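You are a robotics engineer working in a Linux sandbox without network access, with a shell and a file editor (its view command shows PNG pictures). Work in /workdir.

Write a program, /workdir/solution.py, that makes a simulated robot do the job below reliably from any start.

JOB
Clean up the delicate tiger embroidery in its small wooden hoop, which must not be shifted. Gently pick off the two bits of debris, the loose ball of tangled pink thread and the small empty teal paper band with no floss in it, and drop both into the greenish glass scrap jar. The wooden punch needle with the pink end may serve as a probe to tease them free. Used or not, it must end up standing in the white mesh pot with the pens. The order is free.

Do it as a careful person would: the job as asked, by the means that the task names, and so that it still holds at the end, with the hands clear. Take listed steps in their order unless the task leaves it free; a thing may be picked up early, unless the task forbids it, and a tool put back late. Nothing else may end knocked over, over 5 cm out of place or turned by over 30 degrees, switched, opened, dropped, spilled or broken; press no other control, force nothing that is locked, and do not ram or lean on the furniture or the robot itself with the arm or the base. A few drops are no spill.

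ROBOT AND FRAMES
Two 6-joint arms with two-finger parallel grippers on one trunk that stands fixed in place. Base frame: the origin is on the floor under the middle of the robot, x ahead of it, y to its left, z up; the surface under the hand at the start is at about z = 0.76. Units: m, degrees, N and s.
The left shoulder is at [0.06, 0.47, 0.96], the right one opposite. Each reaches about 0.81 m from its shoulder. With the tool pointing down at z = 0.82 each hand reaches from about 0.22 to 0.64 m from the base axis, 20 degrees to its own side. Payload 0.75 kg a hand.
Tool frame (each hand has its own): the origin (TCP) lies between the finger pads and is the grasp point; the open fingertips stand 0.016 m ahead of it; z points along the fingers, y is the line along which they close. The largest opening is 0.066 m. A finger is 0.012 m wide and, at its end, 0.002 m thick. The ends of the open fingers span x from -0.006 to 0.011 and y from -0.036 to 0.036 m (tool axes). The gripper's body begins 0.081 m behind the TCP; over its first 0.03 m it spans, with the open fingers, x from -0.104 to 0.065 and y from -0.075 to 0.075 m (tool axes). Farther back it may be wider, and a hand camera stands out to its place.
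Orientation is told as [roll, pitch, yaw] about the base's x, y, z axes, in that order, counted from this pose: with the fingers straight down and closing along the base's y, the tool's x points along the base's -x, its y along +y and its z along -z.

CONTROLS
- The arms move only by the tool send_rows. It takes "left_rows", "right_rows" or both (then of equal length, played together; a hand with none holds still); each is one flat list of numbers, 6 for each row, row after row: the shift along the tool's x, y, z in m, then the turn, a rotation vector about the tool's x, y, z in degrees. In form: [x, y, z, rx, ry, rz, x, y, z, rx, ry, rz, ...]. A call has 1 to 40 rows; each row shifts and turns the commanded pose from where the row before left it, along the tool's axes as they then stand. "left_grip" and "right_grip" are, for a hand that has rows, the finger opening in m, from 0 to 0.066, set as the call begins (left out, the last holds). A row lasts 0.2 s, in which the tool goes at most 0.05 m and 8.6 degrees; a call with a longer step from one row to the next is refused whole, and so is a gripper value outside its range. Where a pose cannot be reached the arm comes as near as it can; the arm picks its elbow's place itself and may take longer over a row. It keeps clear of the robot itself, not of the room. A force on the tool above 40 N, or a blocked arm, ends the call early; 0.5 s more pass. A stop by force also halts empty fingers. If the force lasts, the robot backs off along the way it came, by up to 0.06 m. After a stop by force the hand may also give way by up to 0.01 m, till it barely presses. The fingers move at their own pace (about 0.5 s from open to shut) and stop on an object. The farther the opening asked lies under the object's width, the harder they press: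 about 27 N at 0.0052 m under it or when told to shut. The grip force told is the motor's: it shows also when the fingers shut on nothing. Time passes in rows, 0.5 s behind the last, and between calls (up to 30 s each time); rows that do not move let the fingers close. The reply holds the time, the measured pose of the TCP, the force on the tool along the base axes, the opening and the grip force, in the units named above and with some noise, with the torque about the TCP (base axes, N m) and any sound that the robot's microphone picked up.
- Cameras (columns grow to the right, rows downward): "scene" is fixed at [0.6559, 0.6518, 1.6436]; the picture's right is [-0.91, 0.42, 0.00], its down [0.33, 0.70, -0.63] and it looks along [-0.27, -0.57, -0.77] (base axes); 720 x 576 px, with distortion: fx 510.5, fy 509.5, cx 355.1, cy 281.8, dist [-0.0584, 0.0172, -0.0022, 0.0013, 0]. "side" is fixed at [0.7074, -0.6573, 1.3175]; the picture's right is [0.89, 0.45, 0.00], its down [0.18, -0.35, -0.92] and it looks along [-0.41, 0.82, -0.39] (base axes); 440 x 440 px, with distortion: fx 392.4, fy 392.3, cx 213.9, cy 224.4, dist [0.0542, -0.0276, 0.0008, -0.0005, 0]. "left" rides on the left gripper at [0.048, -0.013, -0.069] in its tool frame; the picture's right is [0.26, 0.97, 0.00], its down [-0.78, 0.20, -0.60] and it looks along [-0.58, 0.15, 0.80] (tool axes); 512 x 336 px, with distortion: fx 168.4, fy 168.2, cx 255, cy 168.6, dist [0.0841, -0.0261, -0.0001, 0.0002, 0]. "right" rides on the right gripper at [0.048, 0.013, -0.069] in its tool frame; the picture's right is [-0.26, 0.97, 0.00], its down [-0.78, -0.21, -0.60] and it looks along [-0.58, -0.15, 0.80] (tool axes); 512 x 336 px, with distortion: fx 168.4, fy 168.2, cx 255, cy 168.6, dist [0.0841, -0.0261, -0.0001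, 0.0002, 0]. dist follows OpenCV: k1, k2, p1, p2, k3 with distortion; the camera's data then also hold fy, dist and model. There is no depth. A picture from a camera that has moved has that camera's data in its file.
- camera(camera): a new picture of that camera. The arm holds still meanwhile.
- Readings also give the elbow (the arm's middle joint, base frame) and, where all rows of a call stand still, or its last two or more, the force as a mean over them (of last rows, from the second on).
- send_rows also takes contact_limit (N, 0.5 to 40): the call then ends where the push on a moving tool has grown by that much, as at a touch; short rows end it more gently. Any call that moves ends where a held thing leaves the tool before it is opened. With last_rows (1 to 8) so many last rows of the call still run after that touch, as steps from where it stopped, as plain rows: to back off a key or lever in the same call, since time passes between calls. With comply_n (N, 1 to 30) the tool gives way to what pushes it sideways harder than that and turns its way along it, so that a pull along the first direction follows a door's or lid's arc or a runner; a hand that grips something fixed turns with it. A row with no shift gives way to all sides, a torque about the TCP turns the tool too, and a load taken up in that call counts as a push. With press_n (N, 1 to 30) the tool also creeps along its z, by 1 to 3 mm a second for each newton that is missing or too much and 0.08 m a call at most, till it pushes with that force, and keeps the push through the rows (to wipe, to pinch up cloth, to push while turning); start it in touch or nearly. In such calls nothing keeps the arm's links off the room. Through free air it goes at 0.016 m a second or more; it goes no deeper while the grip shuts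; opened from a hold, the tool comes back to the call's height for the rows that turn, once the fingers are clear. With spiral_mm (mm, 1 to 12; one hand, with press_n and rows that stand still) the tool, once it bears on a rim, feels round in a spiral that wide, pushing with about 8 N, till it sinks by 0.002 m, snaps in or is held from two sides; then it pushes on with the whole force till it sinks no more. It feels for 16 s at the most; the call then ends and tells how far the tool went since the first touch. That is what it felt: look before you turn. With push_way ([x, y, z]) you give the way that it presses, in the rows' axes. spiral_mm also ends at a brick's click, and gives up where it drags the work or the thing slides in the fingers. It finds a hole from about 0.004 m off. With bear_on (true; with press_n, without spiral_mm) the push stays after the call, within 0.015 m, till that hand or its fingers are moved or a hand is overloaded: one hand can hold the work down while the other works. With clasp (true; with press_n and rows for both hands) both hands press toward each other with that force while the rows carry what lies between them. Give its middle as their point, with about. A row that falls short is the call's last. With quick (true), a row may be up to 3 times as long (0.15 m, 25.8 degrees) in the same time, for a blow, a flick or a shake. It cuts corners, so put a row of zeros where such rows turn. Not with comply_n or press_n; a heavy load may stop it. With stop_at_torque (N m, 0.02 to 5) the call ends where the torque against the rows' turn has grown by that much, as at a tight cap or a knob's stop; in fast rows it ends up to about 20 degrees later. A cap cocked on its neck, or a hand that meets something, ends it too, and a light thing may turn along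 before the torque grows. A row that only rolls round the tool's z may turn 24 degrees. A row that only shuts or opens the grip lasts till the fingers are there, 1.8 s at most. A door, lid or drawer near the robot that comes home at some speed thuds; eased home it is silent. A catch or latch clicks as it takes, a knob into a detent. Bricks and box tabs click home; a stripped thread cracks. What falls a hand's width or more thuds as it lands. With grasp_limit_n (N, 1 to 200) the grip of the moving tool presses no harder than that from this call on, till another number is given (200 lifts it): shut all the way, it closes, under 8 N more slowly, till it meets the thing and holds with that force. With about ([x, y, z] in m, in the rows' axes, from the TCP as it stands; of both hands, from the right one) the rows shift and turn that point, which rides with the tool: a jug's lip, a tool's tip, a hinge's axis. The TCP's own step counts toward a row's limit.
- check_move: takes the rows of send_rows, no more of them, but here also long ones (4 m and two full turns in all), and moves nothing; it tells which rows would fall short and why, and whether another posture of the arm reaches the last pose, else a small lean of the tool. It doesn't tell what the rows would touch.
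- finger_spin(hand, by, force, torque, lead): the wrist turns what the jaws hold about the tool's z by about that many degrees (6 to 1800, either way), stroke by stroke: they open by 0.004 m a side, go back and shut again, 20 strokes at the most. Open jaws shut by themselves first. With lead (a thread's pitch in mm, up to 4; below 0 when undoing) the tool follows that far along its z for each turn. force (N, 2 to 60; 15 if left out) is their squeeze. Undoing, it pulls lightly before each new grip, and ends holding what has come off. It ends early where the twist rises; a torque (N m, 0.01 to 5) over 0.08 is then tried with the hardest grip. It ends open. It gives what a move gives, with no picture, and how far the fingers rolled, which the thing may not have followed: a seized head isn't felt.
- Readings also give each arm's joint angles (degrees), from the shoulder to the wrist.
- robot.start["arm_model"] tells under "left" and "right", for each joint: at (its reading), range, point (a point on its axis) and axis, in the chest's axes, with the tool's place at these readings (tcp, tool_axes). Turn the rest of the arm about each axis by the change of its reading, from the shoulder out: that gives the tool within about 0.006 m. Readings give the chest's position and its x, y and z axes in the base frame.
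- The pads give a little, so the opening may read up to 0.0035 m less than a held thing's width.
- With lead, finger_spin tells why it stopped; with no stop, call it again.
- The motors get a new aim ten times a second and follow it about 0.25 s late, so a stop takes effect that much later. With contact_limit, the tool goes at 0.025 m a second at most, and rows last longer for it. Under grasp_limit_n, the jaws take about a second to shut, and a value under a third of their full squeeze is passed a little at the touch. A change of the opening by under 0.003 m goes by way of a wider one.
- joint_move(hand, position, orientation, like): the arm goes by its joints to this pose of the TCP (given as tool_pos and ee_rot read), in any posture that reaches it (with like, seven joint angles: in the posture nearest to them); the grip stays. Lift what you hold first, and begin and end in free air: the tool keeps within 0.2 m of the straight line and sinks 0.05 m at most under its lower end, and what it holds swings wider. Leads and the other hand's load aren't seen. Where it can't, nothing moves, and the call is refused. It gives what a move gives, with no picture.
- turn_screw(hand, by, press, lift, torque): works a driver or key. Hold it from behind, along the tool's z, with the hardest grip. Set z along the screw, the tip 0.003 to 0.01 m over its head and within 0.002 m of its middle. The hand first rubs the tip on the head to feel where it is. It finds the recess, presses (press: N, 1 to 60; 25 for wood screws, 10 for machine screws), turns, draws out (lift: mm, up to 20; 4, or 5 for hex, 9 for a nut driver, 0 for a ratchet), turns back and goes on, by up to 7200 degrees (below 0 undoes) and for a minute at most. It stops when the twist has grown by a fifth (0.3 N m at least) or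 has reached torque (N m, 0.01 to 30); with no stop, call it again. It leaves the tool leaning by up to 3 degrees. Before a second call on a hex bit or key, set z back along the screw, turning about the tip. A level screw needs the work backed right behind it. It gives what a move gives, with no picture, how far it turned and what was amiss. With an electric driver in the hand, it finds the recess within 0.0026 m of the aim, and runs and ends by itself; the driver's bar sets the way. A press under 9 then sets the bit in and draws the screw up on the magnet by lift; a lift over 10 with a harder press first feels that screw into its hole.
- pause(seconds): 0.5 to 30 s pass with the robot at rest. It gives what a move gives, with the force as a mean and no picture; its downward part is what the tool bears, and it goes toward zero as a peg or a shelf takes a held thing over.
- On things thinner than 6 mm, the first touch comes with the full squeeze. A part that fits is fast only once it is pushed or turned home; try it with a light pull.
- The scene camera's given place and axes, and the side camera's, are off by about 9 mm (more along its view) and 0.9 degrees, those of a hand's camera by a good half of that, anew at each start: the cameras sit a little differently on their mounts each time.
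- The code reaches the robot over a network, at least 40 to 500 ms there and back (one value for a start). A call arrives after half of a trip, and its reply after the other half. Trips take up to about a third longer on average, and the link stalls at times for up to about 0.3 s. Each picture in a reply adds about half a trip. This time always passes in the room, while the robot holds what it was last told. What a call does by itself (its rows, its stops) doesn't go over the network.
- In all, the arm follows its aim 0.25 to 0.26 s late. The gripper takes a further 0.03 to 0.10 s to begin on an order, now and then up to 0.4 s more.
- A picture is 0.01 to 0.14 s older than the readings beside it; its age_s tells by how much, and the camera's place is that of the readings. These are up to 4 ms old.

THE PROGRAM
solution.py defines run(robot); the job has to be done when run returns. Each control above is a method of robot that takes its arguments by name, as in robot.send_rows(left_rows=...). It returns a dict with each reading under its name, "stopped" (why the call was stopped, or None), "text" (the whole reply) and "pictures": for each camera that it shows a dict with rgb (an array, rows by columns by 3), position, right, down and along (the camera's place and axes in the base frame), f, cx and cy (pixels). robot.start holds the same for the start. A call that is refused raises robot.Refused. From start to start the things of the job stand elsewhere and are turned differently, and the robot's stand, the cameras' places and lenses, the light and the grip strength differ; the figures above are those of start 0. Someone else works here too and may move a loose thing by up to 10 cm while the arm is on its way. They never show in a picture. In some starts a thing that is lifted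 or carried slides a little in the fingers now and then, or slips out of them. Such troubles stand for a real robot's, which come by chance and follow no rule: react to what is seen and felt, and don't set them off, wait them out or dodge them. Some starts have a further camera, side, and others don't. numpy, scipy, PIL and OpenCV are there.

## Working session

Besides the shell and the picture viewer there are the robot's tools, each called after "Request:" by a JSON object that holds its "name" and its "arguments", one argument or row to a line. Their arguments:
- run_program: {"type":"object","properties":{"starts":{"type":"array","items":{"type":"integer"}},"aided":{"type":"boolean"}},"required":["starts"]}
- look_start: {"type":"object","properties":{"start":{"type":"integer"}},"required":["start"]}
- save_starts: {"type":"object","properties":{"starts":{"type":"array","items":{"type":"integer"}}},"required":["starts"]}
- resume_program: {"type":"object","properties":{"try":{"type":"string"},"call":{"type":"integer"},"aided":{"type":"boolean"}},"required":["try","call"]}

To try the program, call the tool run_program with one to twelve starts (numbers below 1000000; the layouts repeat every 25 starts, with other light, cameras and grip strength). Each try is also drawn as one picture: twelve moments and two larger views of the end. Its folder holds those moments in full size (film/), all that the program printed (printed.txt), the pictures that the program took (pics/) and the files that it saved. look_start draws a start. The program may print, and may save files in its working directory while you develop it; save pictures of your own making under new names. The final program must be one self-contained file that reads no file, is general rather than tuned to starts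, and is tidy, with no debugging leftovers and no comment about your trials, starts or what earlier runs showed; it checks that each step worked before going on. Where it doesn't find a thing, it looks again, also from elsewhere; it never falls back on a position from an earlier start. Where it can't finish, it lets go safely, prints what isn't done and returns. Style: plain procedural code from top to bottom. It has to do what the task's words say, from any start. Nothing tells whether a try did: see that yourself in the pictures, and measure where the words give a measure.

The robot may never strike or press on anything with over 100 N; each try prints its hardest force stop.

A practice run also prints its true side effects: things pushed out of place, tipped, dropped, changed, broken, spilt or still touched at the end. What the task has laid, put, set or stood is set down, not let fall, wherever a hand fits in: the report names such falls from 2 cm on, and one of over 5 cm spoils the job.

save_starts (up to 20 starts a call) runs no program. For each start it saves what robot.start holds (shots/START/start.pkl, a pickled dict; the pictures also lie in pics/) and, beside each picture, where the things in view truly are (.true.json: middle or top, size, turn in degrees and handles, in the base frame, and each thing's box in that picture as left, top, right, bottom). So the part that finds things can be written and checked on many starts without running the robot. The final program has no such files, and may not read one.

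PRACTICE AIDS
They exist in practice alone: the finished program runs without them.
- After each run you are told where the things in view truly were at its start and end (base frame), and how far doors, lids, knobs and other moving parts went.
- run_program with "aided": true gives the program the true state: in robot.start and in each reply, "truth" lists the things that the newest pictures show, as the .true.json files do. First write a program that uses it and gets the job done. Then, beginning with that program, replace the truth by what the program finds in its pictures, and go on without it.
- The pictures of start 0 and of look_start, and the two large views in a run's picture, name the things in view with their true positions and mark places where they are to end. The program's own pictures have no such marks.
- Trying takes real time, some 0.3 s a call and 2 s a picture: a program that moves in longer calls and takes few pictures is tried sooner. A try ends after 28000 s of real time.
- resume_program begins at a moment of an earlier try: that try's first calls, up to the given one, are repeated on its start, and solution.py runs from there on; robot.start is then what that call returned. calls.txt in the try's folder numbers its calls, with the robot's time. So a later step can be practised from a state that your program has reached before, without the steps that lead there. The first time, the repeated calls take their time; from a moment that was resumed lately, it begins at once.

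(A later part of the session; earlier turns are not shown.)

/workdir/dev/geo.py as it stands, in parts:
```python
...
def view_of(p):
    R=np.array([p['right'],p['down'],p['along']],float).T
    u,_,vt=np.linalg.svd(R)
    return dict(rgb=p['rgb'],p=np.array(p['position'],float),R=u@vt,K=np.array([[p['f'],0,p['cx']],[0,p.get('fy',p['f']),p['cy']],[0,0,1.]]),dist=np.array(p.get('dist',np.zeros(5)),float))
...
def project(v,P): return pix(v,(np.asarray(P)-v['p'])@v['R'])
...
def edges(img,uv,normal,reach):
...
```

```bash
cd /workdir; cp solution.py dev/collect1.py
cat > dev/fr.py <<'E'
import pickle,glob,numpy as np,cv2
np.set_printoptions(suppress=True,linewidth=200,precision=2)
for f in sorted(glob.glob('runs/006*/log.pkl')):
    log,fr=pickle.load(open(f,'rb'))
    for h in('left','right'):
        F=[x for x in fr if x[0]==h]
        qb=np.array([x[1] for x in F]);qm=np.array([x[2] for x in F]);q0=np.array([x[3] for x in F]);qp=np.array([x[4] for x in F])
        e=qb-qm;d=qb-qp;mv=qm-q0
        up=[e[(d[:,j]>.1)&(mv[:,j]>4),j] for j in range(6)];dn=[e[(d[:,j]<-.1)&(mv[:,j]<-4),j] for j in range(6)]
        print(f[9:16],h[0],'up',np.array([np.median(u) for u in up]),np.array([np.std(u) for u in up]),'dn',np.array([np.median(u) for u in dn]),np.array([np.std(u) for u in dn]))
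print(np.c_[qm,np.array([x[5] for x in F])][:2])
r=.3059*np.cos(np.radians(qm[:,1]))+.3*np.cos(np.radians(qm[:,1]-qm[:,2]))
o=np.argsort(r);print(np.c_[r,d[:,1],e[:,1],d[:,2],e[:,2],d[:,4],e[:,4]][o])
ims=[]
for f in ['runs/006_start3/log.pkl','runs/006_start19/log.pkl']:
    log,fr=pickle.load(open(f,'rb'))
    ims+=[list(r['pictures'].values())[0]['rgb'][:,:,::-1] for t,r,l in log if t in('jar','pot','needle') and list(r['pictures'])[0] in('left','right')]
ims=[ims[i] for i in (0,1,2,3,4,5,6,7,8,10,13,16)]
cv2.imwrite('out/a.png',np.vstack([np.hstack(ims[i*3:i*3+3]) for i in range(4)]))
E
python3 dev/fr.py
```

```text
start10 l up [0.35 1.08 0.29 0.04 0.3  0.5 ] [0.18 0.47 0.23 0.25 0.32 0.16] dn [-0.02 -0.57 -0.62 -0.35 -0.3  -0.07] [0.1  0.12 0.4  0.35 0.19 0.23]
start10 r up [ 0.73  1.01  0.14 -1.25  0.33  1.31] [0.24 0.47 0.34 0.41 0.43 0.46] dn [ 0.45 -0.81 -1.19 -1.6  -0.14  0.86] [0.24 0.26 0.42 0.47 0.5  0.47]
start13 l up [ 0.06  1.56  0.23  1.04  0.3  -0.08] [0.14 0.41 0.24 0.31 0.63 0.53] dn [-0.25 -0.4  -0.86  0.52 -0.43 -0.38] [0.18 0.55 1.08 0.66 0.2  0.33]
start13 r up [ 0.75  0.71 -0.02 -1.29  0.78  1.19] [0.18 0.67 0.22 0.52 0.51 0.55] dn [ 0.43 -1.19 -1.23 -1.41  0.09  0.33] [0.29 0.36 1.17 0.48 0.5  0.47]
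start17 l up [-0.12  0.95  0.36  0.64  0.24 -0.28] [0.24 0.6  0.46 0.16 0.44 0.63] dn [-0.25 -0.62 -0.19  0.47 -0.66 -0.36] [0.12 0.43 0.72 0.7  0.39 0.12]
start17 r up [ 0.54  0.86  0.13 -0.74  0.83  1.19] [0.23 0.54 0.19 0.63 0.53 0.31] dn [ 0.25 -0.66 -0.84 -1.45 -0.36  0.35] [0.22 0.36 0.25 0.48 0.25 0.52]
start19 l up [-4.03  1.51 -0.42  0.98  0.34 -3.64] [2.08 1.79 1.52 0.79 1.37 1.63] dn [-3.76 -0.18 -0.2   1.57 -0.25 -2.01] [1.81 1.06 1.88 1.18 1.12 1.54]
start19 r up [ 0.77  1.06  0.3  -0.84  0.55  1.08] [0.17 0.38 0.16 0.39 0.32 0.28] dn [ 0.44 -0.73 -0.65 -1.47 -0.22  0.57] [0.3  0.29 0.17 0.31 0.38 0.38]
start3/ l up [-0.01  1.01  0.27  0.47  0.14 -0.09] [0.15 0.33 0.22 0.51 0.4  0.31] dn [-0.09 -0.54 -0.58 -0.03 -0.25 -0.39] [0.25 0.22 0.27 0.4  0.27 0.4 ]
start3/ r up [ 0.61  0.7   0.01 -0.94  0.3   0.83] [0.16 0.25 0.24 0.37 0.29 0.43] dn [ 0.48 -0.24 -0.95 -1.36  0.16  0.44] [0.36 0.37 0.31 0.35 0.3  0.29]
start4/ l up [0.2  1.62 0.4  0.69 0.23 0.31] [0.22 0.49 0.25 0.25 0.37 0.51] dn [-0.11 -0.36 -0.31 -0.07 -0.29 -0.25] [0.07 0.31 0.45 0.36 0.26 0.17]
start4/ r up [ 0.73  1.21  0.13 -1.07  0.5   1.23] [0.18 0.53 0.24 0.56 0.24 0.33] dn [ 0.27 -0.92 -1.29 -1.5  -0.63  0.43] [0.42 0.37 0.19 0.66 0.46 0.69]
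[[ 44.43  79.42  90.16  11.74  69.36 -22.4   44.5   -0.7    0.   101.4   11.7   69.3  -22.4 ]
 [ 31.42  74.95  91.02  25.98  69.12 -71.45  31.4    3.9    0.   102.2   26.    69.1  -71.5 ]]
[[ 0.21  4.25  0.4   3.27  0.11  0.37  0.83]
 [ 0.22 -0.08  0.02  1.25  0.1  -3.08  0.22]
 [ 0.25  1.63  0.87  0.78  0.16  0.3   0.2 ]
 [ 0.31 -1.27 -0.27  0.17 -0.19 -5.69 -1.13]
 [ 0.31  2.64  1.33  1.95 -0.02  4.26  0.27]
 [ 0.32  0.19  1.1  -0.05 -1.02  4.36  0.63]
 [ 0.34  2.19  1.58  4.04  0.37 -3.43 -0.88]
 [ 0.34  3.48  1.92  3.88  0.55 -0.1  -0.96]
 [ 0.35  1.63  0.98  2.37  0.47 -1.34 -0.29]
 [ 0.37 -0.66 -1.07  0.1  -0.1  -0.1  -0.05]
 [ 0.38 -2.7  -0.49 -4.92 -1.21  2.43  0.36]
 [ 0.38 -0.62 -0.47  1.1   0.17 -4.59 -0.91]
 [ 0.44 -1.64 -0.95 -2.35 -1.32  0.71  0.47]
 [ 0.47  0.84  2.12  2.14 -0.17 -1.87 -0.38]
 [ 0.49 -2.01  0.02 -2.73 -1.25 -0.14 -0.33]
 [ 0.5  -4.89 -0.76 -7.97 -1.67  3.51  1.01]
 [ 0.5  -3.51 -1.14 -5.77 -1.26  4.03  0.54]
 [ 0.51 -1.91 -0.92 -2.31 -1.67  0.61  0.54]]
```

View /workdir/out/a.png

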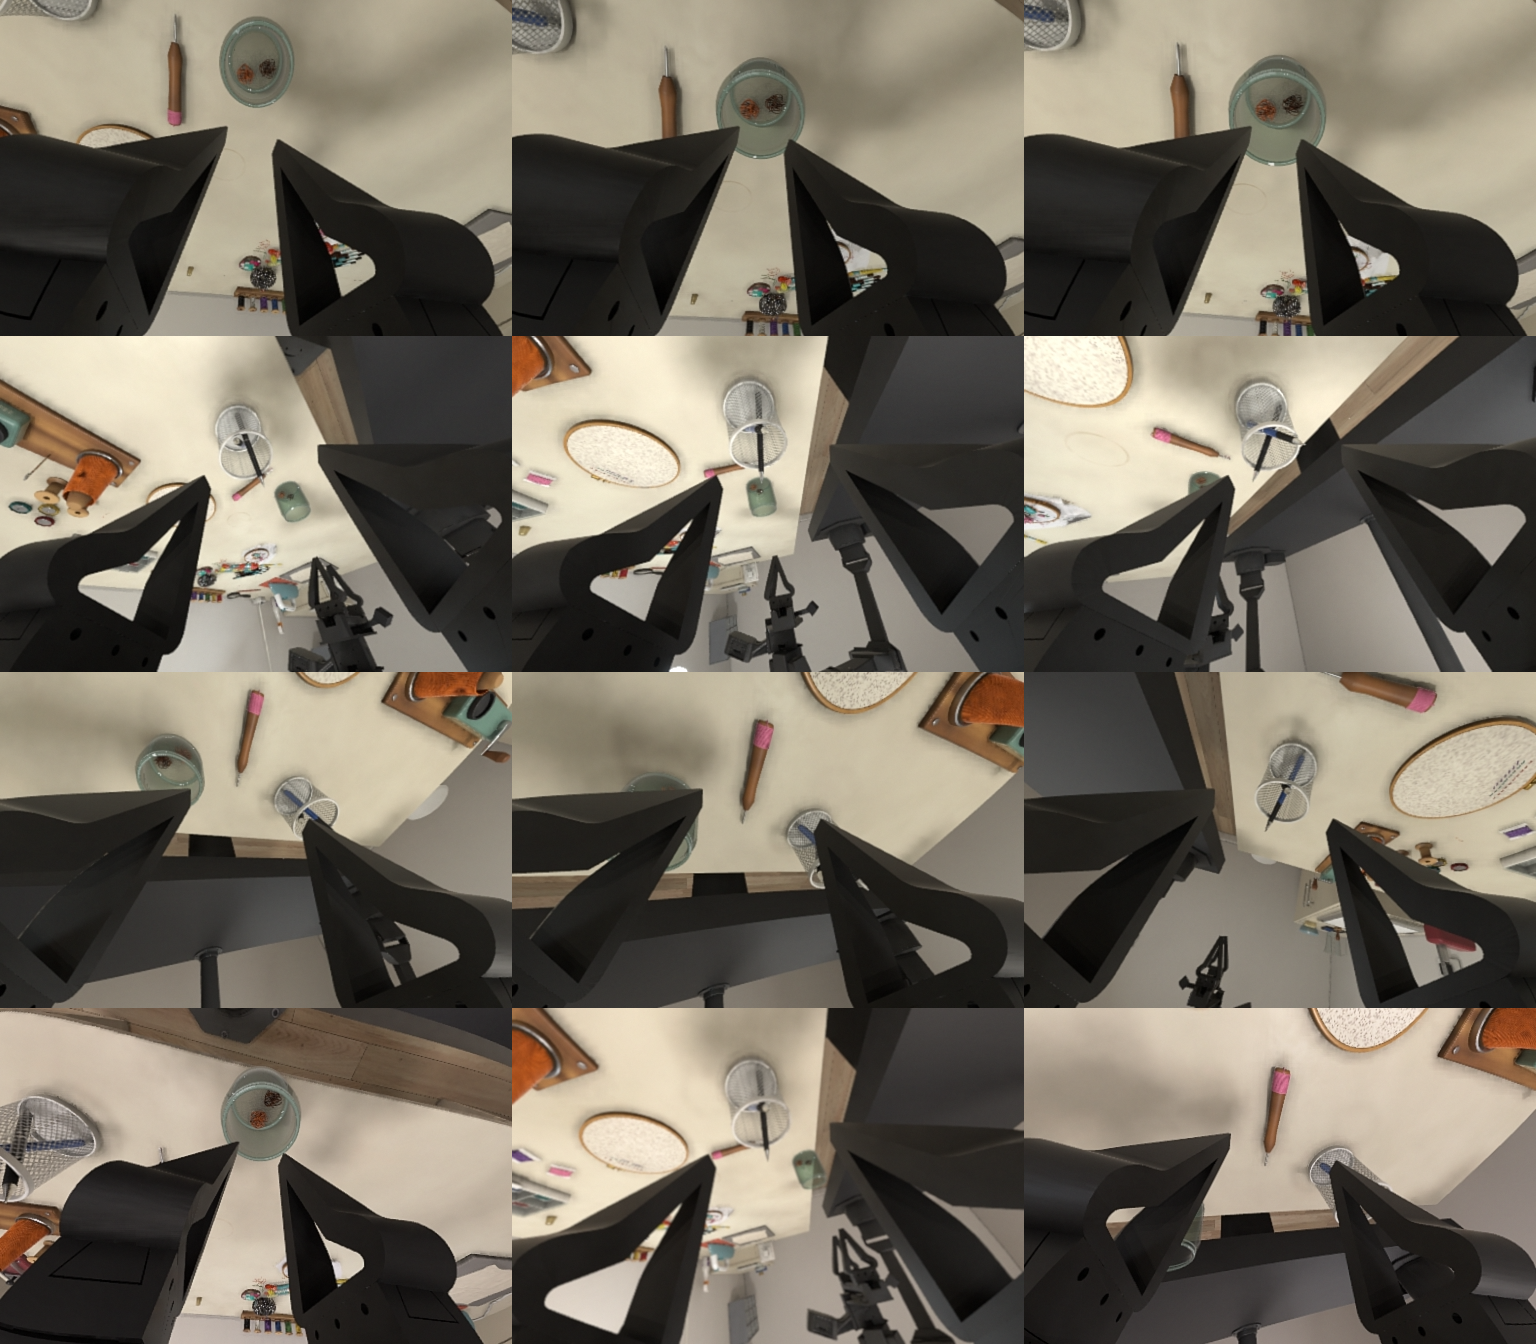

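```bash
cd /workdir; cat > dev/zoom.py <<'E'
import sys; sys.path.insert(0,'dev')
from geo import *
import glob
rows=[]
for f in ['runs/006_start3/log.pkl','runs/006_start19/log.pkl','runs/006_start13/log.pkl']:
    log,fr=pickle.load(open(f,'rb'));T={t['name']:np.array(t['centre']) for t in log[0][1]['truth']};row=[]
    E=[(t,view_of(list(r['pictures'].values())[0])) for t,r,l in log[1:]]
    for i,n in [(6,'pen pot'),(8,'pen pot'),(13,'pen pot'),(3,'scrap jar'),(5,'scrap jar')]:
        v=E[min(i,len(E)-1)][1];c=project(v,T[n]+[0,0,.01])
        row.append(cv2.resize(cv2.getRectSubPix(v['rgb'][...,::-1].copy(),(130,130),tuple(c)),(310,310),interpolation=cv2.INTER_CUBIC))
    rows.append(np.hstack(row))
cv2.imwrite('out/a.png',np.vstack(rows))
E
python3 dev/zoom.py
```

```text
(no output)
```

View /workdir/out/a.png

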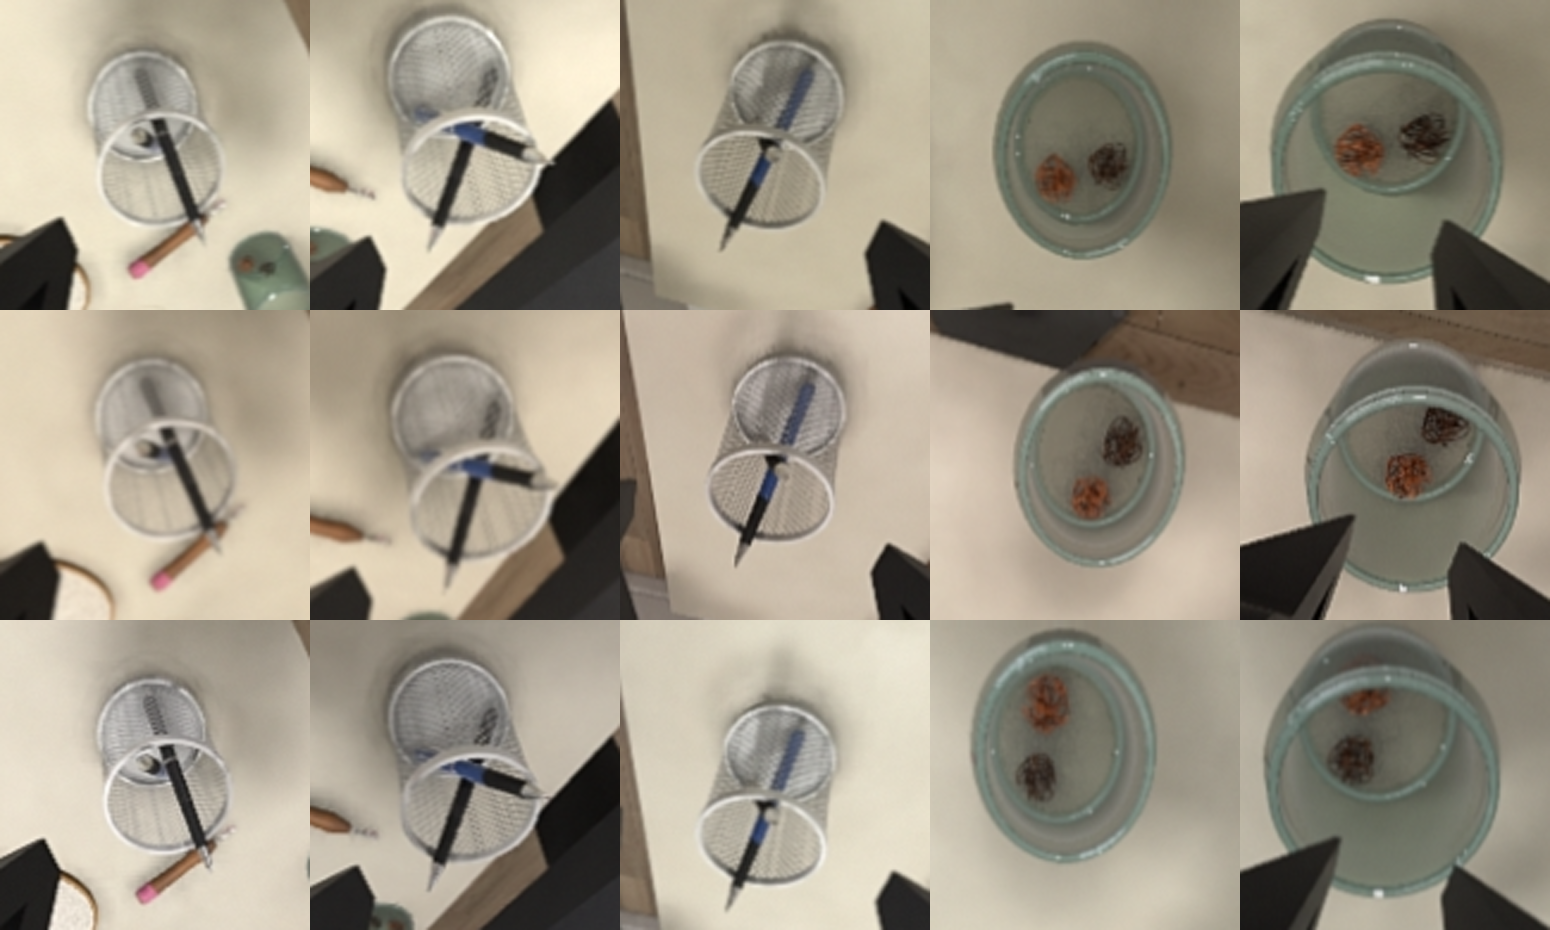

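```bash
cd /workdir; mkdir -p parts; cat > parts/a_head.py <<'E'
"""Pick two bits of debris off an embroidery into the scrap jar; stand the punch needle in the pen pot.

The arms' readings are some degrees and millimetres off, so every fine step is guided by pictures:
each hand camera is calibrated on its own fingertips, and the things are measured by their outlines.
Lengths are in metres and joint angles in degrees.
"""
import cv2
import numpy as np
from scipy.ndimage import gaussian_filter1d, map_coordinates
from scipy.optimize import least_squares
from scipy.spatial.transform import Rotation

HANDS = ("left", "right")
UP = np.array([0.0, 0.0, 1.0])
TABLE_Z = 0.76
WORK_MIDDLE, WORK_SPAN = np.array([0.5, 0.1, TABLE_Z]), 0.5

# Round things: feature image, rings as (radius, height over the table), least contrast of a ring.
ROUND = {
    "hoop": ("wood", [(0.052, 0.013)], 0.08),
    "jar": ("green", [(0.0315, 0.0845), (0.034, 0.005)], 0.012),
    "pot": ("white", [(0.0385, 0.0965), (0.0385, 0.004)], 0.03),
}
HOOP_INNER, HOOP_TOP = 0.050, 0.013
JAR_RADIUS, JAR_TOP = 0.037, 0.086
POT_RADIUS, POT_INNER, POT_FLOOR, POT_TOP = 0.040, 0.0365, 0.002, 0.098
PEN_LENGTH, PEN_RADIUS = 0.142, 0.0055

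# The punch needle: radius by distance from its pink end.
NEEDLE_LENGTH = 0.128
NEEDLE_AT = np.array([0.0, 0.005, 0.024, 0.030, 0.070, 0.088, 0.103, 0.104, 0.128])
NEEDLE_RADIUS = np.array([0.006, 0.0095, 0.0095, 0.009, 0.0073, 0.0085, 0.003, 0.0015, 0.001])

# The gripper in tool axes: the fingertips' edge, and the slopes of a finger's two visible edges.
TIP_Z, TIP_FRONT, TIP_BACK = 0.016, 0.0086, -0.0017
FRONT_EDGE, BACK_EDGE = np.array([0.195, 0.446, -1.0]), np.array([-0.328, 0.080, -1.0])
OPEN = 0.066


# ---------------------------------------------------------------- geometry

def unit(v):
    return v / np.maximum(np.linalg.norm(v, axis=-1, keepdims=True), 1e-12)


def turn(vector):
    return Rotation.from_rotvec(vector).as_matrix()


def swing(a, b):
    """The shortest rotation that takes direction a to direction b."""
    axis = np.cross(a, b)
    return turn(unit(axis) * np.arctan2(np.linalg.norm(axis), a @ b))


def heading(angle):
    return np.stack([np.cos(angle), np.sin(angle), np.zeros_like(angle)], -1)


def grid(*ranges):
    return np.stack(np.meshgrid(*ranges, indexing="ij"), -1).reshape(-1, len(ranges))


def ramp(value, low, high):
    return np.clip((value - low) / (high - low), 0, 1)


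def flat_distance(a, b):
    return np.linalg.norm((a - b)[..., :2], axis=-1)


def segment_distance(points, a, b):
    share = np.clip((points - a) @ (b - a) / ((b - a) @ (b - a)), 0, 1)
    return np.linalg.norm(points - a - share[..., None] * (b - a), axis=-1)


E
cat > parts/b_pic.py <<'E'
# ---------------------------------------------------------------- pictures

def project(view, points):
    local = (points - view["place"]) @ view["axes"]
    depth = np.maximum(local[..., 2], 1e-3)
    x, y = local[..., 0] / depth, local[..., 1] / depth
    k1, k2, p1, p2, k3 = view["dist"]
    r2 = np.minimum(x * x + y * y, 3.2)
    gain = 1 + r2 * (k1 + r2 * (k2 + r2 * k3))
    x, y = np.clip(x, -5, 5), np.clip(y, -5, 5)
    bent = np.stack([x * gain + 2 * p1 * x * y + p2 * (r2 + 2 * x * x),
                     y * gain + 2 * p2 * x * y + p1 * (r2 + 2 * y * y)], -1)
    return bent * view["focal"] + view["centre"]


def sample(image, pixels, outside=0.0):
    return map_coordinates(image, [pixels[..., 1], pixels[..., 0]], order=1, cval=outside)


def blur(image, sigma):
    return cv2.GaussianBlur(image, (0, 0), sigma)


def make_view(picture):
    """A camera's geometry, and its picture as feature images balanced on the table's colour."""
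    axes = np.column_stack([picture["right"], picture["down"], picture["along"]])
    view = {"place": np.array(picture["position"], float), "axes": Rotation.from_matrix(axes).as_matrix(),
            "focal": np.array([picture["f"], picture.get("fy", picture["f"])]),
            "centre": np.array([picture["cx"], picture["cy"]]), "dist": picture.get("dist", np.zeros(5)),
            "slack": 0.015}
    rgb = blur(picture["rgb"].astype(np.float32), 0.6) + 10
    table = project(view, grid(np.arange(0.26, 0.72, 0.01), np.arange(-0.25, 0.7, 0.01), [TABLE_Z]))
    colours = np.stack([sample(rgb[..., c], table) for c in range(3)], -1)
    colours = colours[colours[:, 1] > 0]
    if len(colours) < 100:
        colours = rgb[::4, ::4].reshape(-1, 3)
    plain = np.median(colours[colours[:, 1] >= 0.7 * np.percentile(colours[:, 1], 90)], axis=0)
    r, g, b = np.log(rgb / plain).transpose(2, 0, 1)
    dark = (g < -1.1).astype(np.uint8)
    view.update(
        light=rgb[..., 1] / plain[1], white=rgb[..., 2] / plain[2], green=g - r, wood=r - b,
        teal=ramp(g - r, 0.15, 0.45) * ramp(b - r, 0.15, 0.45),
        pink=ramp(r - g, 0.15, 0.45) * ramp(b - g, 0.15, 0.32),
        brown=ramp(r - g, 0.12, 0.35) * ramp(r - b, 0.15, 0.4),
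        hidden=cv2.dilate(cv2.morphologyEx(dark, cv2.MORPH_OPEN, np.ones((5, 5))), np.ones((5, 5))).astype(np.float32))
    return view


def top_view(view, image, middle, span, step, normal=UP):
    """An image redrawn on a plane, and the place of each of its cells."""
    side = np.arange(-span, span + step / 2, step)
    cells = grid(side, side, [0.0]) @ swing(UP, normal).T + middle
    cells = cells.reshape(len(side), len(side), 3)
    return sample(image, project(view, cells)).astype(np.float32), cells


def peaks(heat, count, apart):
    """The cells of the highest local maxima, best first."""
    tops = np.argwhere((heat >= cv2.dilate(heat, np.ones((apart, apart)))) & (heat > 0))
    return [tuple(cell) for cell in tops[np.argsort(-heat[tuple(tops.T)])[:count]]]


def trace(image, pixels, normals, reach, ridge):
    """Shift along each normal to the strongest rising edge (or ridge that wide), and its strength."""
    steps = np.arange(-reach - 6, reach + 6.1, 0.25)
    lines = pixels[:, None] + steps[None, :, None] * normals[:, None]
    profile = sample(image, lines, np.nan)
    if ridge:
        response = 2 * (gaussian_filter1d(profile, 2 * ridge, truncate=3) - gaussian_filter1d(profile, 4 * ridge, truncate=3))
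    else:
        response = 4 * gaussian_filter1d(profile, 2.0, order=1)
    response, steps = np.nan_to_num(response[:, 24:-24]), steps[24:-24]
    best, each = np.clip(response.argmax(1), 1, len(steps) - 2), np.arange(len(pixels))
    before, top, after = (response[each, best + k] for k in (-1, 0, 1))
    shift = steps[best] + 0.25 * np.clip(0.5 * (before - after) / np.minimum(before - 2 * top + after, -1e-9), -1, 1)
    return shift, np.where((top >= before) & (top >= after), top, 0)


def fit_outline(shape, guess, spread, reaches, floor):
    """Fit a model's curves to the pictures. Returns its parameters and each curve's share that is seen.

    shape(parameters) lists the curves as (view, image, ridge width or 0, points, tangents).
    """
    found = guess
    for reach in reaches:
        marks = []
        for view, image, ridge, points, tangents in shape(found):
            pixels = project(view, points)
            normals = unit(project(view, points + 1e-4 * tangents) - pixels) @ np.array([[0, 1], [-1, 0]])
            shift, strength = trace(image, pixels, normals, reach, ridge)
            marks.append((pixels + shift[:, None] * normals, normals, strength > floor))

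        def gaps(values):
            return [((project(curve[0], curve[3]) - mark) * normals).sum(1) * strong
                    for curve, (mark, normals, strong) in zip(shape(values), marks)]

        found = least_squares(lambda values: np.concatenate(gaps(values) + [0.5 * (values - guess) / spread]),
                              found, loss="cauchy", f_scale=max(0.4, reach / 5), x_scale=spread, max_nfev=15).x
    return found, np.array([np.mean(mark[2] & (abs(gap) < 0.7)) for mark, gap in zip(marks, gaps(found))])


# ---------------------------------------------------------------- finding things

def finger_outline(opening):
    points, tangents = [], []
    for side in (-1, 1):
        mirror = np.array([1, side, 1])
        front, back = (np.array([x, opening / 2, TIP_Z]) * mirror for x in (TIP_FRONT, TIP_BACK))
        for start, way, low, high, sense in ((front, FRONT_EDGE * mirror, 0.003, 0.022, -side),
                                             (front, back - front, 0.2, 0.8, side),
                                             (back, BACK_EDGE * mirror, 0.004, 0.028, side)):
            points.append(start + np.linspace(low, high, 12)[:, None] * way)
            tangents.append(np.tile(unit(way) * sense, (12, 1)))
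    return np.concatenate(points), np.concatenate(tangents)


def find_mount(view, opening):
    """A hand camera's true place and axes in the tool frame, from its picture of the fingers, or None."""
    points, tangents = finger_outline(opening)
    pixels = project(view, points)
    normals = unit(project(view, points + 1e-4 * tangents) - pixels) @ np.array([[0, 1], [-1, 0]])
    shifts = grid(np.arange(-0.013, 0.0131, 0.001), np.arange(-0.012, 0.0121, 0.001), np.arange(-0.02, 0.0201, 0.002))
    tried, light = project(view, points[::2] - shifts[:, None]), blur(view["light"], 1.2)
    contrast = (sample(light, tried + 2 * normals[::2]) - sample(light, tried - 2 * normals[::2])).mean(1)

    def mounted(values):
        return dict(view, place=view["place"] + values[:3], axes=turn(values[3:]) @ view["axes"])

    values, seen = fit_outline(
        lambda values: [(mounted(values), view["light"], 0, points[part], tangents[part])
                        for part in np.arange(72).reshape(6, 12)],
        np.r_[shifts[contrast.argmax()], 0, 0, 0], np.full(6, 0.008), (4, 2, 2), 0.04)
    return (mounted(values)["place"], mounted(values)["axes"]) if seen.min() > 0.5 and seen.mean() > 0.8 else None


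def ring(values, radius, height):
    """Points and tangents of a ring on a thing whose foot and tilt are given by five values."""
    outward = heading(np.linspace(0, 2 * np.pi, 90, endpoint=False))
    tilt = turn(np.r_[values[3:], 0])
    return values[:3] + (radius * outward + height * UP) @ tilt.T, np.cross(UP, outward) @ tilt.T


def find_round(view, name, near=WORK_MIDDLE, span=WORK_SPAN):
    """The hoop, jar or pot in a view, as its foot's middle, its upward axis and a rating, or None."""
    feature, rings, floor = ROUND[name]
    image, step, best = view[feature], 0.002, None
    if name == "hoop":
        rings = [(HOOP_INNER + 0.002, HOOP_TOP)]
    radius, height = rings[0]
    width = np.clip(0.003 * view["focal"][0] / np.linalg.norm(near + height * UP - view["place"]), 1.8, 3.5)
    ridges = np.clip(blur(image, width / 2) - blur(image, width * 1.2), -floor, 1.5 * floor) * (1 - view["hidden"])
    cell_radius = np.linalg.norm(grid(*[np.arange(-30, 31) * step] * 2), axis=1).reshape(61, 61)
    candidates = []
    for lift in np.arange(-2, 3) * 0.01 if view["slack"] > 0.03 else [0.0]:
        heat = 0
        for index, (radius, height) in enumerate(rings):
            middle = np.r_[near[:2], TABLE_Z + height + lift]
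            redrawn, cells = top_view(view, ridges, middle, span + 0.06, step)
            kernel = np.exp(-0.5 * ((cell_radius - radius) / 0.0015) ** 2).astype(np.float32)
            match = cv2.filter2D(redrawn, -1, kernel / kernel.sum())[30:-30, 30:-30]
            heat = heat + (cv2.dilate(match, np.ones((1 + 2 * int(view["slack"] * 50),) * 2)) * 0.6 if index else match)
        candidates += [(heat[cell], cells[30:-30, 30:-30][cell] - height * UP) for cell in peaks(heat, 3, 9)]

    def shape(values):
        if name == "hoop":
            return [(view, -view["white"], 0, *ring(values, HOOP_INNER, HOOP_TOP))]
        return [(view, image, width, *ring(values, *circle)) for circle in rings]

    for _, foot in sorted(candidates, key=lambda candidate: -candidate[0])[:4]:
        spread = np.r_[0.02, 0.02, 0.4 * view["slack"], view["slack"], view["slack"]]
        values, seen = fit_outline(shape, np.r_[foot, 0, 0], spread, (5, 3, 2), 0.05 if name == "hoop" else floor)
        if best is None or seen.mean() > best["rating"]:
            best = {"foot": values[:3], "up": turn(np.r_[values[3:], 0])[:, 2], "rating": seen.mean(), "seen": seen}
    return best


E
cat > dev/build.sh <<'E'
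cd /workdir; cat parts/[a-y]_*.py > dev/sol.py
E
cat > dev/data.py <<'E'
import sys; sys.path.insert(0,'dev')
import pickle,json,glob,numpy as np,cv2,time
np.set_printoptions(suppress=True,linewidth=200,precision=4)
from sol import *
DOWN=np.diag([-1.,1,-1])
def rot(e): return Rotation.from_euler('xyz',e,degrees=True).as_matrix()@DOWN
def truth(th):
    T={}
    for t in th:
        if t['name']!='thread tangle' or t['centre'][2]>.776: T[t['name']]=np.array(t['centre'])
    N={'hoop':'tiger embroidery hoop','jar':'scrap jar','pot':'pen pot','needle':'punch needle','band':'empty skein band','tangle':'thread tangle'}
    T={k:T[v] for k,v in N.items()};T['hoop']=T['hoop']-[.004,0,0];return T
def mounts(st):
    M={}
    for h in HANDS:
        v=make_view(st['pictures'][h]);R=rot(st[h+'_ee_rot']);p=np.array(st[h+'_tool_pos'])
        v['place'],v['axes']=R.T@(v['place']-p),R.T@v['axes'];M[h]=((v['place'],v['axes']),find_mount(v,st[h+'_grip_width']))
    return M
def hview(p,h,M):
    v=make_view(p)
    if h in M:
        (gp,gR),(tp,tR)=M[h];R=v['axes']@gR.T;t=v['place']-R@gp;v['place'],v['axes']=t+R@tp,R@tR;v['slack']=.07;v['tool']=(t,R)
    v['rgb']=p['rgb'];return v
def shots(n=range(40)):
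    for s in n:
        st=pickle.load(open(f'shots/{s}/start.pkl','rb'))
        yield s,st,truth(sum([json.load(open(f'shots/{s}/pics/000_{c}.true.json'))['things'] for c in st['pictures']],[]))
def logs():
    for f in sorted(glob.glob('runs/006*/log.pkl')):
        log,_=pickle.load(open(f,'rb'));st=log[0][1];M=mounts(st)
        yield f[9:16],truth(st['truth']),[(t,c,hview(p,c,M)) for t,r,l in log[1:] for c,p in r['pictures'].items()]
E
cat > dev/t1.py <<'E'
from data import *
t0=time.time()
for s,T,V in logs():
    for t,c,v in V:
        if t=='needle':continue
        r=find_round(v,t,T[t]*[1,1,0]+TABLE_Z*UP,.07)
        print(s,t,c[0],((r['foot']-T[t]*[1,1,0]-TABLE_Z*UP)*1e3).round(1),np.degrees(r['up'][:2]).round(1),r['seen'].round(2),end=' | ')
    print()
print(time.time()-t0)
E
sh dev/build.sh; python3 dev/t1.py
```

```text
start10 hoop l [ 2.3 -6.2 -2. ] [-1.8  1.7] [0.87] | start10 hoop l [ 0.8 -3.  -1.2] [-0.9  1.7] [1.] | start10 hoop l [ 0.1 -1.6 -1. ] [-0.9  1.7] [0.96] | start10 jar l [ -3.6 -10.    1.3] [1.8 3. ] [1.   0.37] | start10 jar l [-2.9 -8.4  0.8] [1.4 2.8] [0.9  0.36] | start10 jar l [-2.5 -7.5  0.7] [1.3 2.8] [0.81 0.31] | start10 pot r [-9.6  2.4 11.4] [ 1.2 -2.7] [0.74 0.57] | start10 pot r [-6.9 -5.4 19.2] [2.  0.1] [0.61 0.18] | start10 pot r [-6.   6.  19.3] [ 4.3 -3.1] [0.39 0.57] | start10 pot l [ -3.1 -11.9  15.5] [0.5 4.2] [0.9  0.48] | 
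start13 hoop l [  3.3 -11.4  -0.9] [-1.8  3.4] [1.] | start13 hoop l [ 0.7 -5.3 -0. ] [-1.1  3.2] [1.] | start13 hoop l [ 0.2 -3.1 -0.4] [-1.2  3.1] [0.97] | start13 jar l [ -8.3 -18.    2.7] [1.5 4.1] [0.93 0.44] | start13 jar l [ -8.6 -12.7   1. ] [2.1 3.4] [0.92 0.46] | start13 jar l [ -8.3 -11.2   1.3] [2.4 3.2] [0.83 0.44] | start13 pot r [-1.   4.7 10.2] [-0.6 -2.3] [0.84 0.43] | start13 pot r [ 1.2  3.9 10.4] [-0.4 -2.9] [0.67 0.51] | start13 pot r [ 1.   4.6 10.3] [ 2.5 -1.5] [0.4  0.62] | start13 pot l [ -2.6 -13.9  17.5] [1.6 4.7] [0.94 0.44] | 
start17 hoop l [-4.5 14.6 -5.9] [ 1.2 -4. ] [0.8] | start17 hoop l [-2.1  6.4 -5.8] [ 1.4 -4.4] [1.] | start17 hoop l [-1.6  4.  -5.9] [ 1.4 -4.5] [1.] | start17 jar l [ 3.3 19.1 -1.3] [ 0.6 -2.4] [0.96 0.41] | start17 jar l [ 2.5 13.2 -1.7] [ 1.4 -3. ] [0.9  0.47] | start17 jar l [ 2.7 12.3 -1.6] [ 1.5 -3. ] [0.83 0.47] | start17 pot r [ 5.7 -8.6  7. ] [-1.8 -0.1] [0.67 0.53] | start17 pot r [ 3.1 -9.3 -0.2] [-0.5 -0.2] [0.79 0.46] | start17 pot r [ 7.1 -9.4  1.2] [2.4 1.5] [0.41 0.53] | start17 pot l [ 2.8 21.3 -7.3] [-2.3 -1.6] [0.92 0.48] | 
start19 hoop l [-4.3 -3.5 -4.2] [0.7 1.5] [0.92] | start19 hoop l [-2.5 -1.  -3.4] [1.1 1.2] [0.99] | start19 hoop l [-1.9 -0.1 -3.2] [1.  1.2] [0.96] | start19 jar l [-5.5  0.8  1.2] [2.4 0.4] [1.   0.43] | start19 jar l [-2.1  2.7 -0.5] [1.4 0.5] [0.91 0.49] | start19 jar l [-1.9  2.4 -0.7] [1.4 0.5] [0.76 0.47] | start19 pot r [-6.6  0.7  8.8] [-0.5 -1.5] [0.69 0.56] | start19 pot r [-2.3  3.  11.3] [-0.7 -3.3] [0.76 0.6 ] | start19 pot r [-2.8  3.2 14.7] [ 2.2 -3.7] [0.39 0.72] | start19 pot l [-4.1  5.8  4.8] [2.2 1.1] [0.92 0.49] | 
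start3/ hoop l [ 2.1  2.2 -2.8] [-1.2 -1. ] [0.88] | start3/ hoop l [ 0.7  0.1 -1.9] [-0.7 -1.2] [1.] | start3/ hoop l [ 0.3 -0.6 -1.7] [-0.7 -1.4] [1.] | start3/ jar l [  5.6   3.6 -15.2] [ 1.  -1.8] [0.43 0.96] | start3/ jar l [ 2.5 -0.5 -0.8] [-0.4  0.8] [0.86 0.44] | start3/ jar l [ 2.1 -0.7 -0.5] [-0.3  0.7] [0.77 0.41] | start3/ pot r [ 4.9 -3.9  6.5] [-1.1 -0.7] [0.78 0.58] | start3/ pot r [ 4.3 -4.4  3.7] [-0.2 -1.1] [0.68 0.5 ] | start3/ pot r [ 8.5 -3.1  5.7] [1.3 0.1] [0.41 0.67] | start3/ pot l [-0.   3.8  3.5] [-0.7  1.4] [0.94 0.48] | 
start4/ hoop l [-0.6  2.8 -4. ] [-0.5 -0.9] [0.84] | start4/ hoop l [-0.8  1.6 -3.2] [ 0.3 -1.1] [1.] | start4/ hoop l [-0.7  0.8 -3. ] [ 0.3 -1.1] [1.] | start4/ jar l [-2.7  4.1 -0.6] [ 1.  -0.9] [1.   0.38] | start4/ jar l [-1.   3.9 -1.6] [ 1.2 -1.1] [0.8  0.43] | start4/ jar l [-1.   3.8 -1.7] [ 1.3 -1.2] [0.8  0.42] | start4/ pot r [16.6 -1.4  8.5] [-6.3 -0.1] [0.66 0.58] | start4/ pot r [ 11.3 -11.1  -5.7] [-4.7  0.6] [0.81 0.58] | start4/ pot r [ 13.9  -8.  -11.4] [-3.1  0.8] [0.58 0.43] | start4/ pot l [ 3.3  7.4 -1.1] [0.  0.2] [0.94 0.5 ] | 
20.22255277633667
```

```bash
cd /workdir; cat >> dev/data.py <<'E'
def tile(v,c,half,curves,size=300,img=None):
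    c=project(v,c);k=size/(2*half)
    src=v['rgb'][...,::-1].copy() if img is None else cv2.cvtColor(np.clip(img*255,0,255).astype(np.uint8),cv2.COLOR_GRAY2BGR)
    im=cv2.warpAffine(src,np.array([[k,0,size/2-k*c[0]],[0,k,size/2-k*c[1]]]),(size,size),flags=cv2.INTER_CUBIC)
    for P in curves:
        for u in (project(v,P)-c)*k+size/2: cv2.circle(im,(int(round(u[0])),int(round(u[1]))),1,(0,0,255),-1)
    return im
def sheet(ims,n,f='out/a.png'):
    ims=ims+[ims[0]*0]*(-len(ims)%n);cv2.imwrite(f,np.vstack([np.hstack(ims[i:i+n]) for i in range(0,len(ims),n)]))
def rings_of(r,name):
    vals=np.r_[r['foot'],Rotation.from_matrix(swing(UP,r['up'])).as_rotvec()[:2]]
    return [ring(vals,*c)[0][::3] for c in ROUND[name][1]]
E
cat > dev/t2.py <<'E'
from data import *
ims=[]
for s,T,V in list(logs())[:4:3]:
    for i in(3,5,6,7,8):
        t,c,v=V[i];r=find_round(v,t,T[t]*[1,1,0]+TABLE_Z*UP,.07)
        ims.append(tile(v,r['foot']+.05*UP,60,rings_of(r,t)))
    for i in(3,5,6,7,8):
        t,c,v=V[i];r=find_round(v,t,T[t]*[1,1,0]+TABLE_Z*UP,.07)
        ims.append(tile(v,r['foot']+.05*UP,60,[],img=v['green']*3+.3 if t=='jar' else v['white']-.2))
sheet(ims,5)
E
python3 dev/t2.py
```

```text
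(no output)
```

View /workdir/out/a.png

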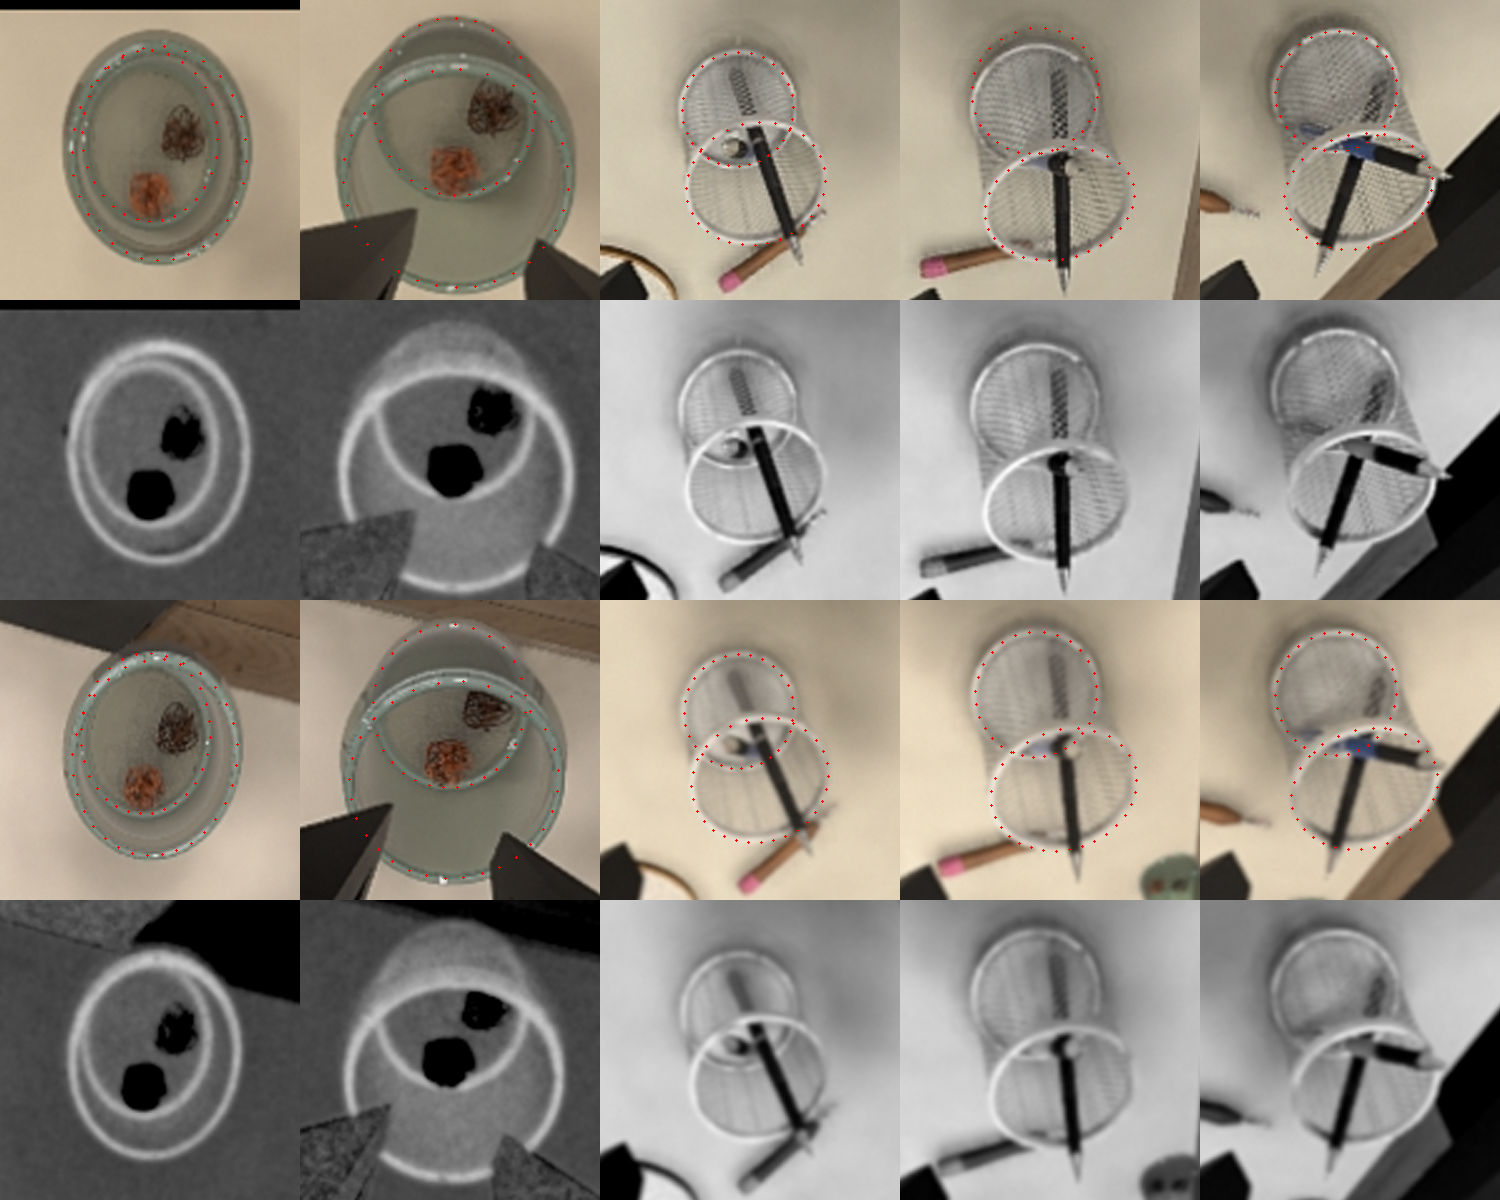

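```bash
cd /workdir; cat > dev/t2.py <<'E'
from data import *
ims=[]
for s,T,V in list(logs()):
    for i in(7,8,-1):
        t,c,v=V[i]
        ims.append(tile(v,T['pot'],60,[],img=-v['wood']*3+.3,size=250))
for s,st,T in shots([0,2,4,9,16,20]):
    v=hview(st['pictures']['scene'],'scene',{});ims.append(tile(v,T['pot'],50,[],img=-v['wood']*3+.3,size=250))
for s,st,T in shots([0,2,4,9,16,20]):
    v=hview(st['pictures']['scene'],'scene',{});ims.append(tile(v,T['jar'],50,[],img=v['green']*3+.3,size=250))
sheet(ims,6)
E
python3 dev/t2.py
```

```text
(no output)
```

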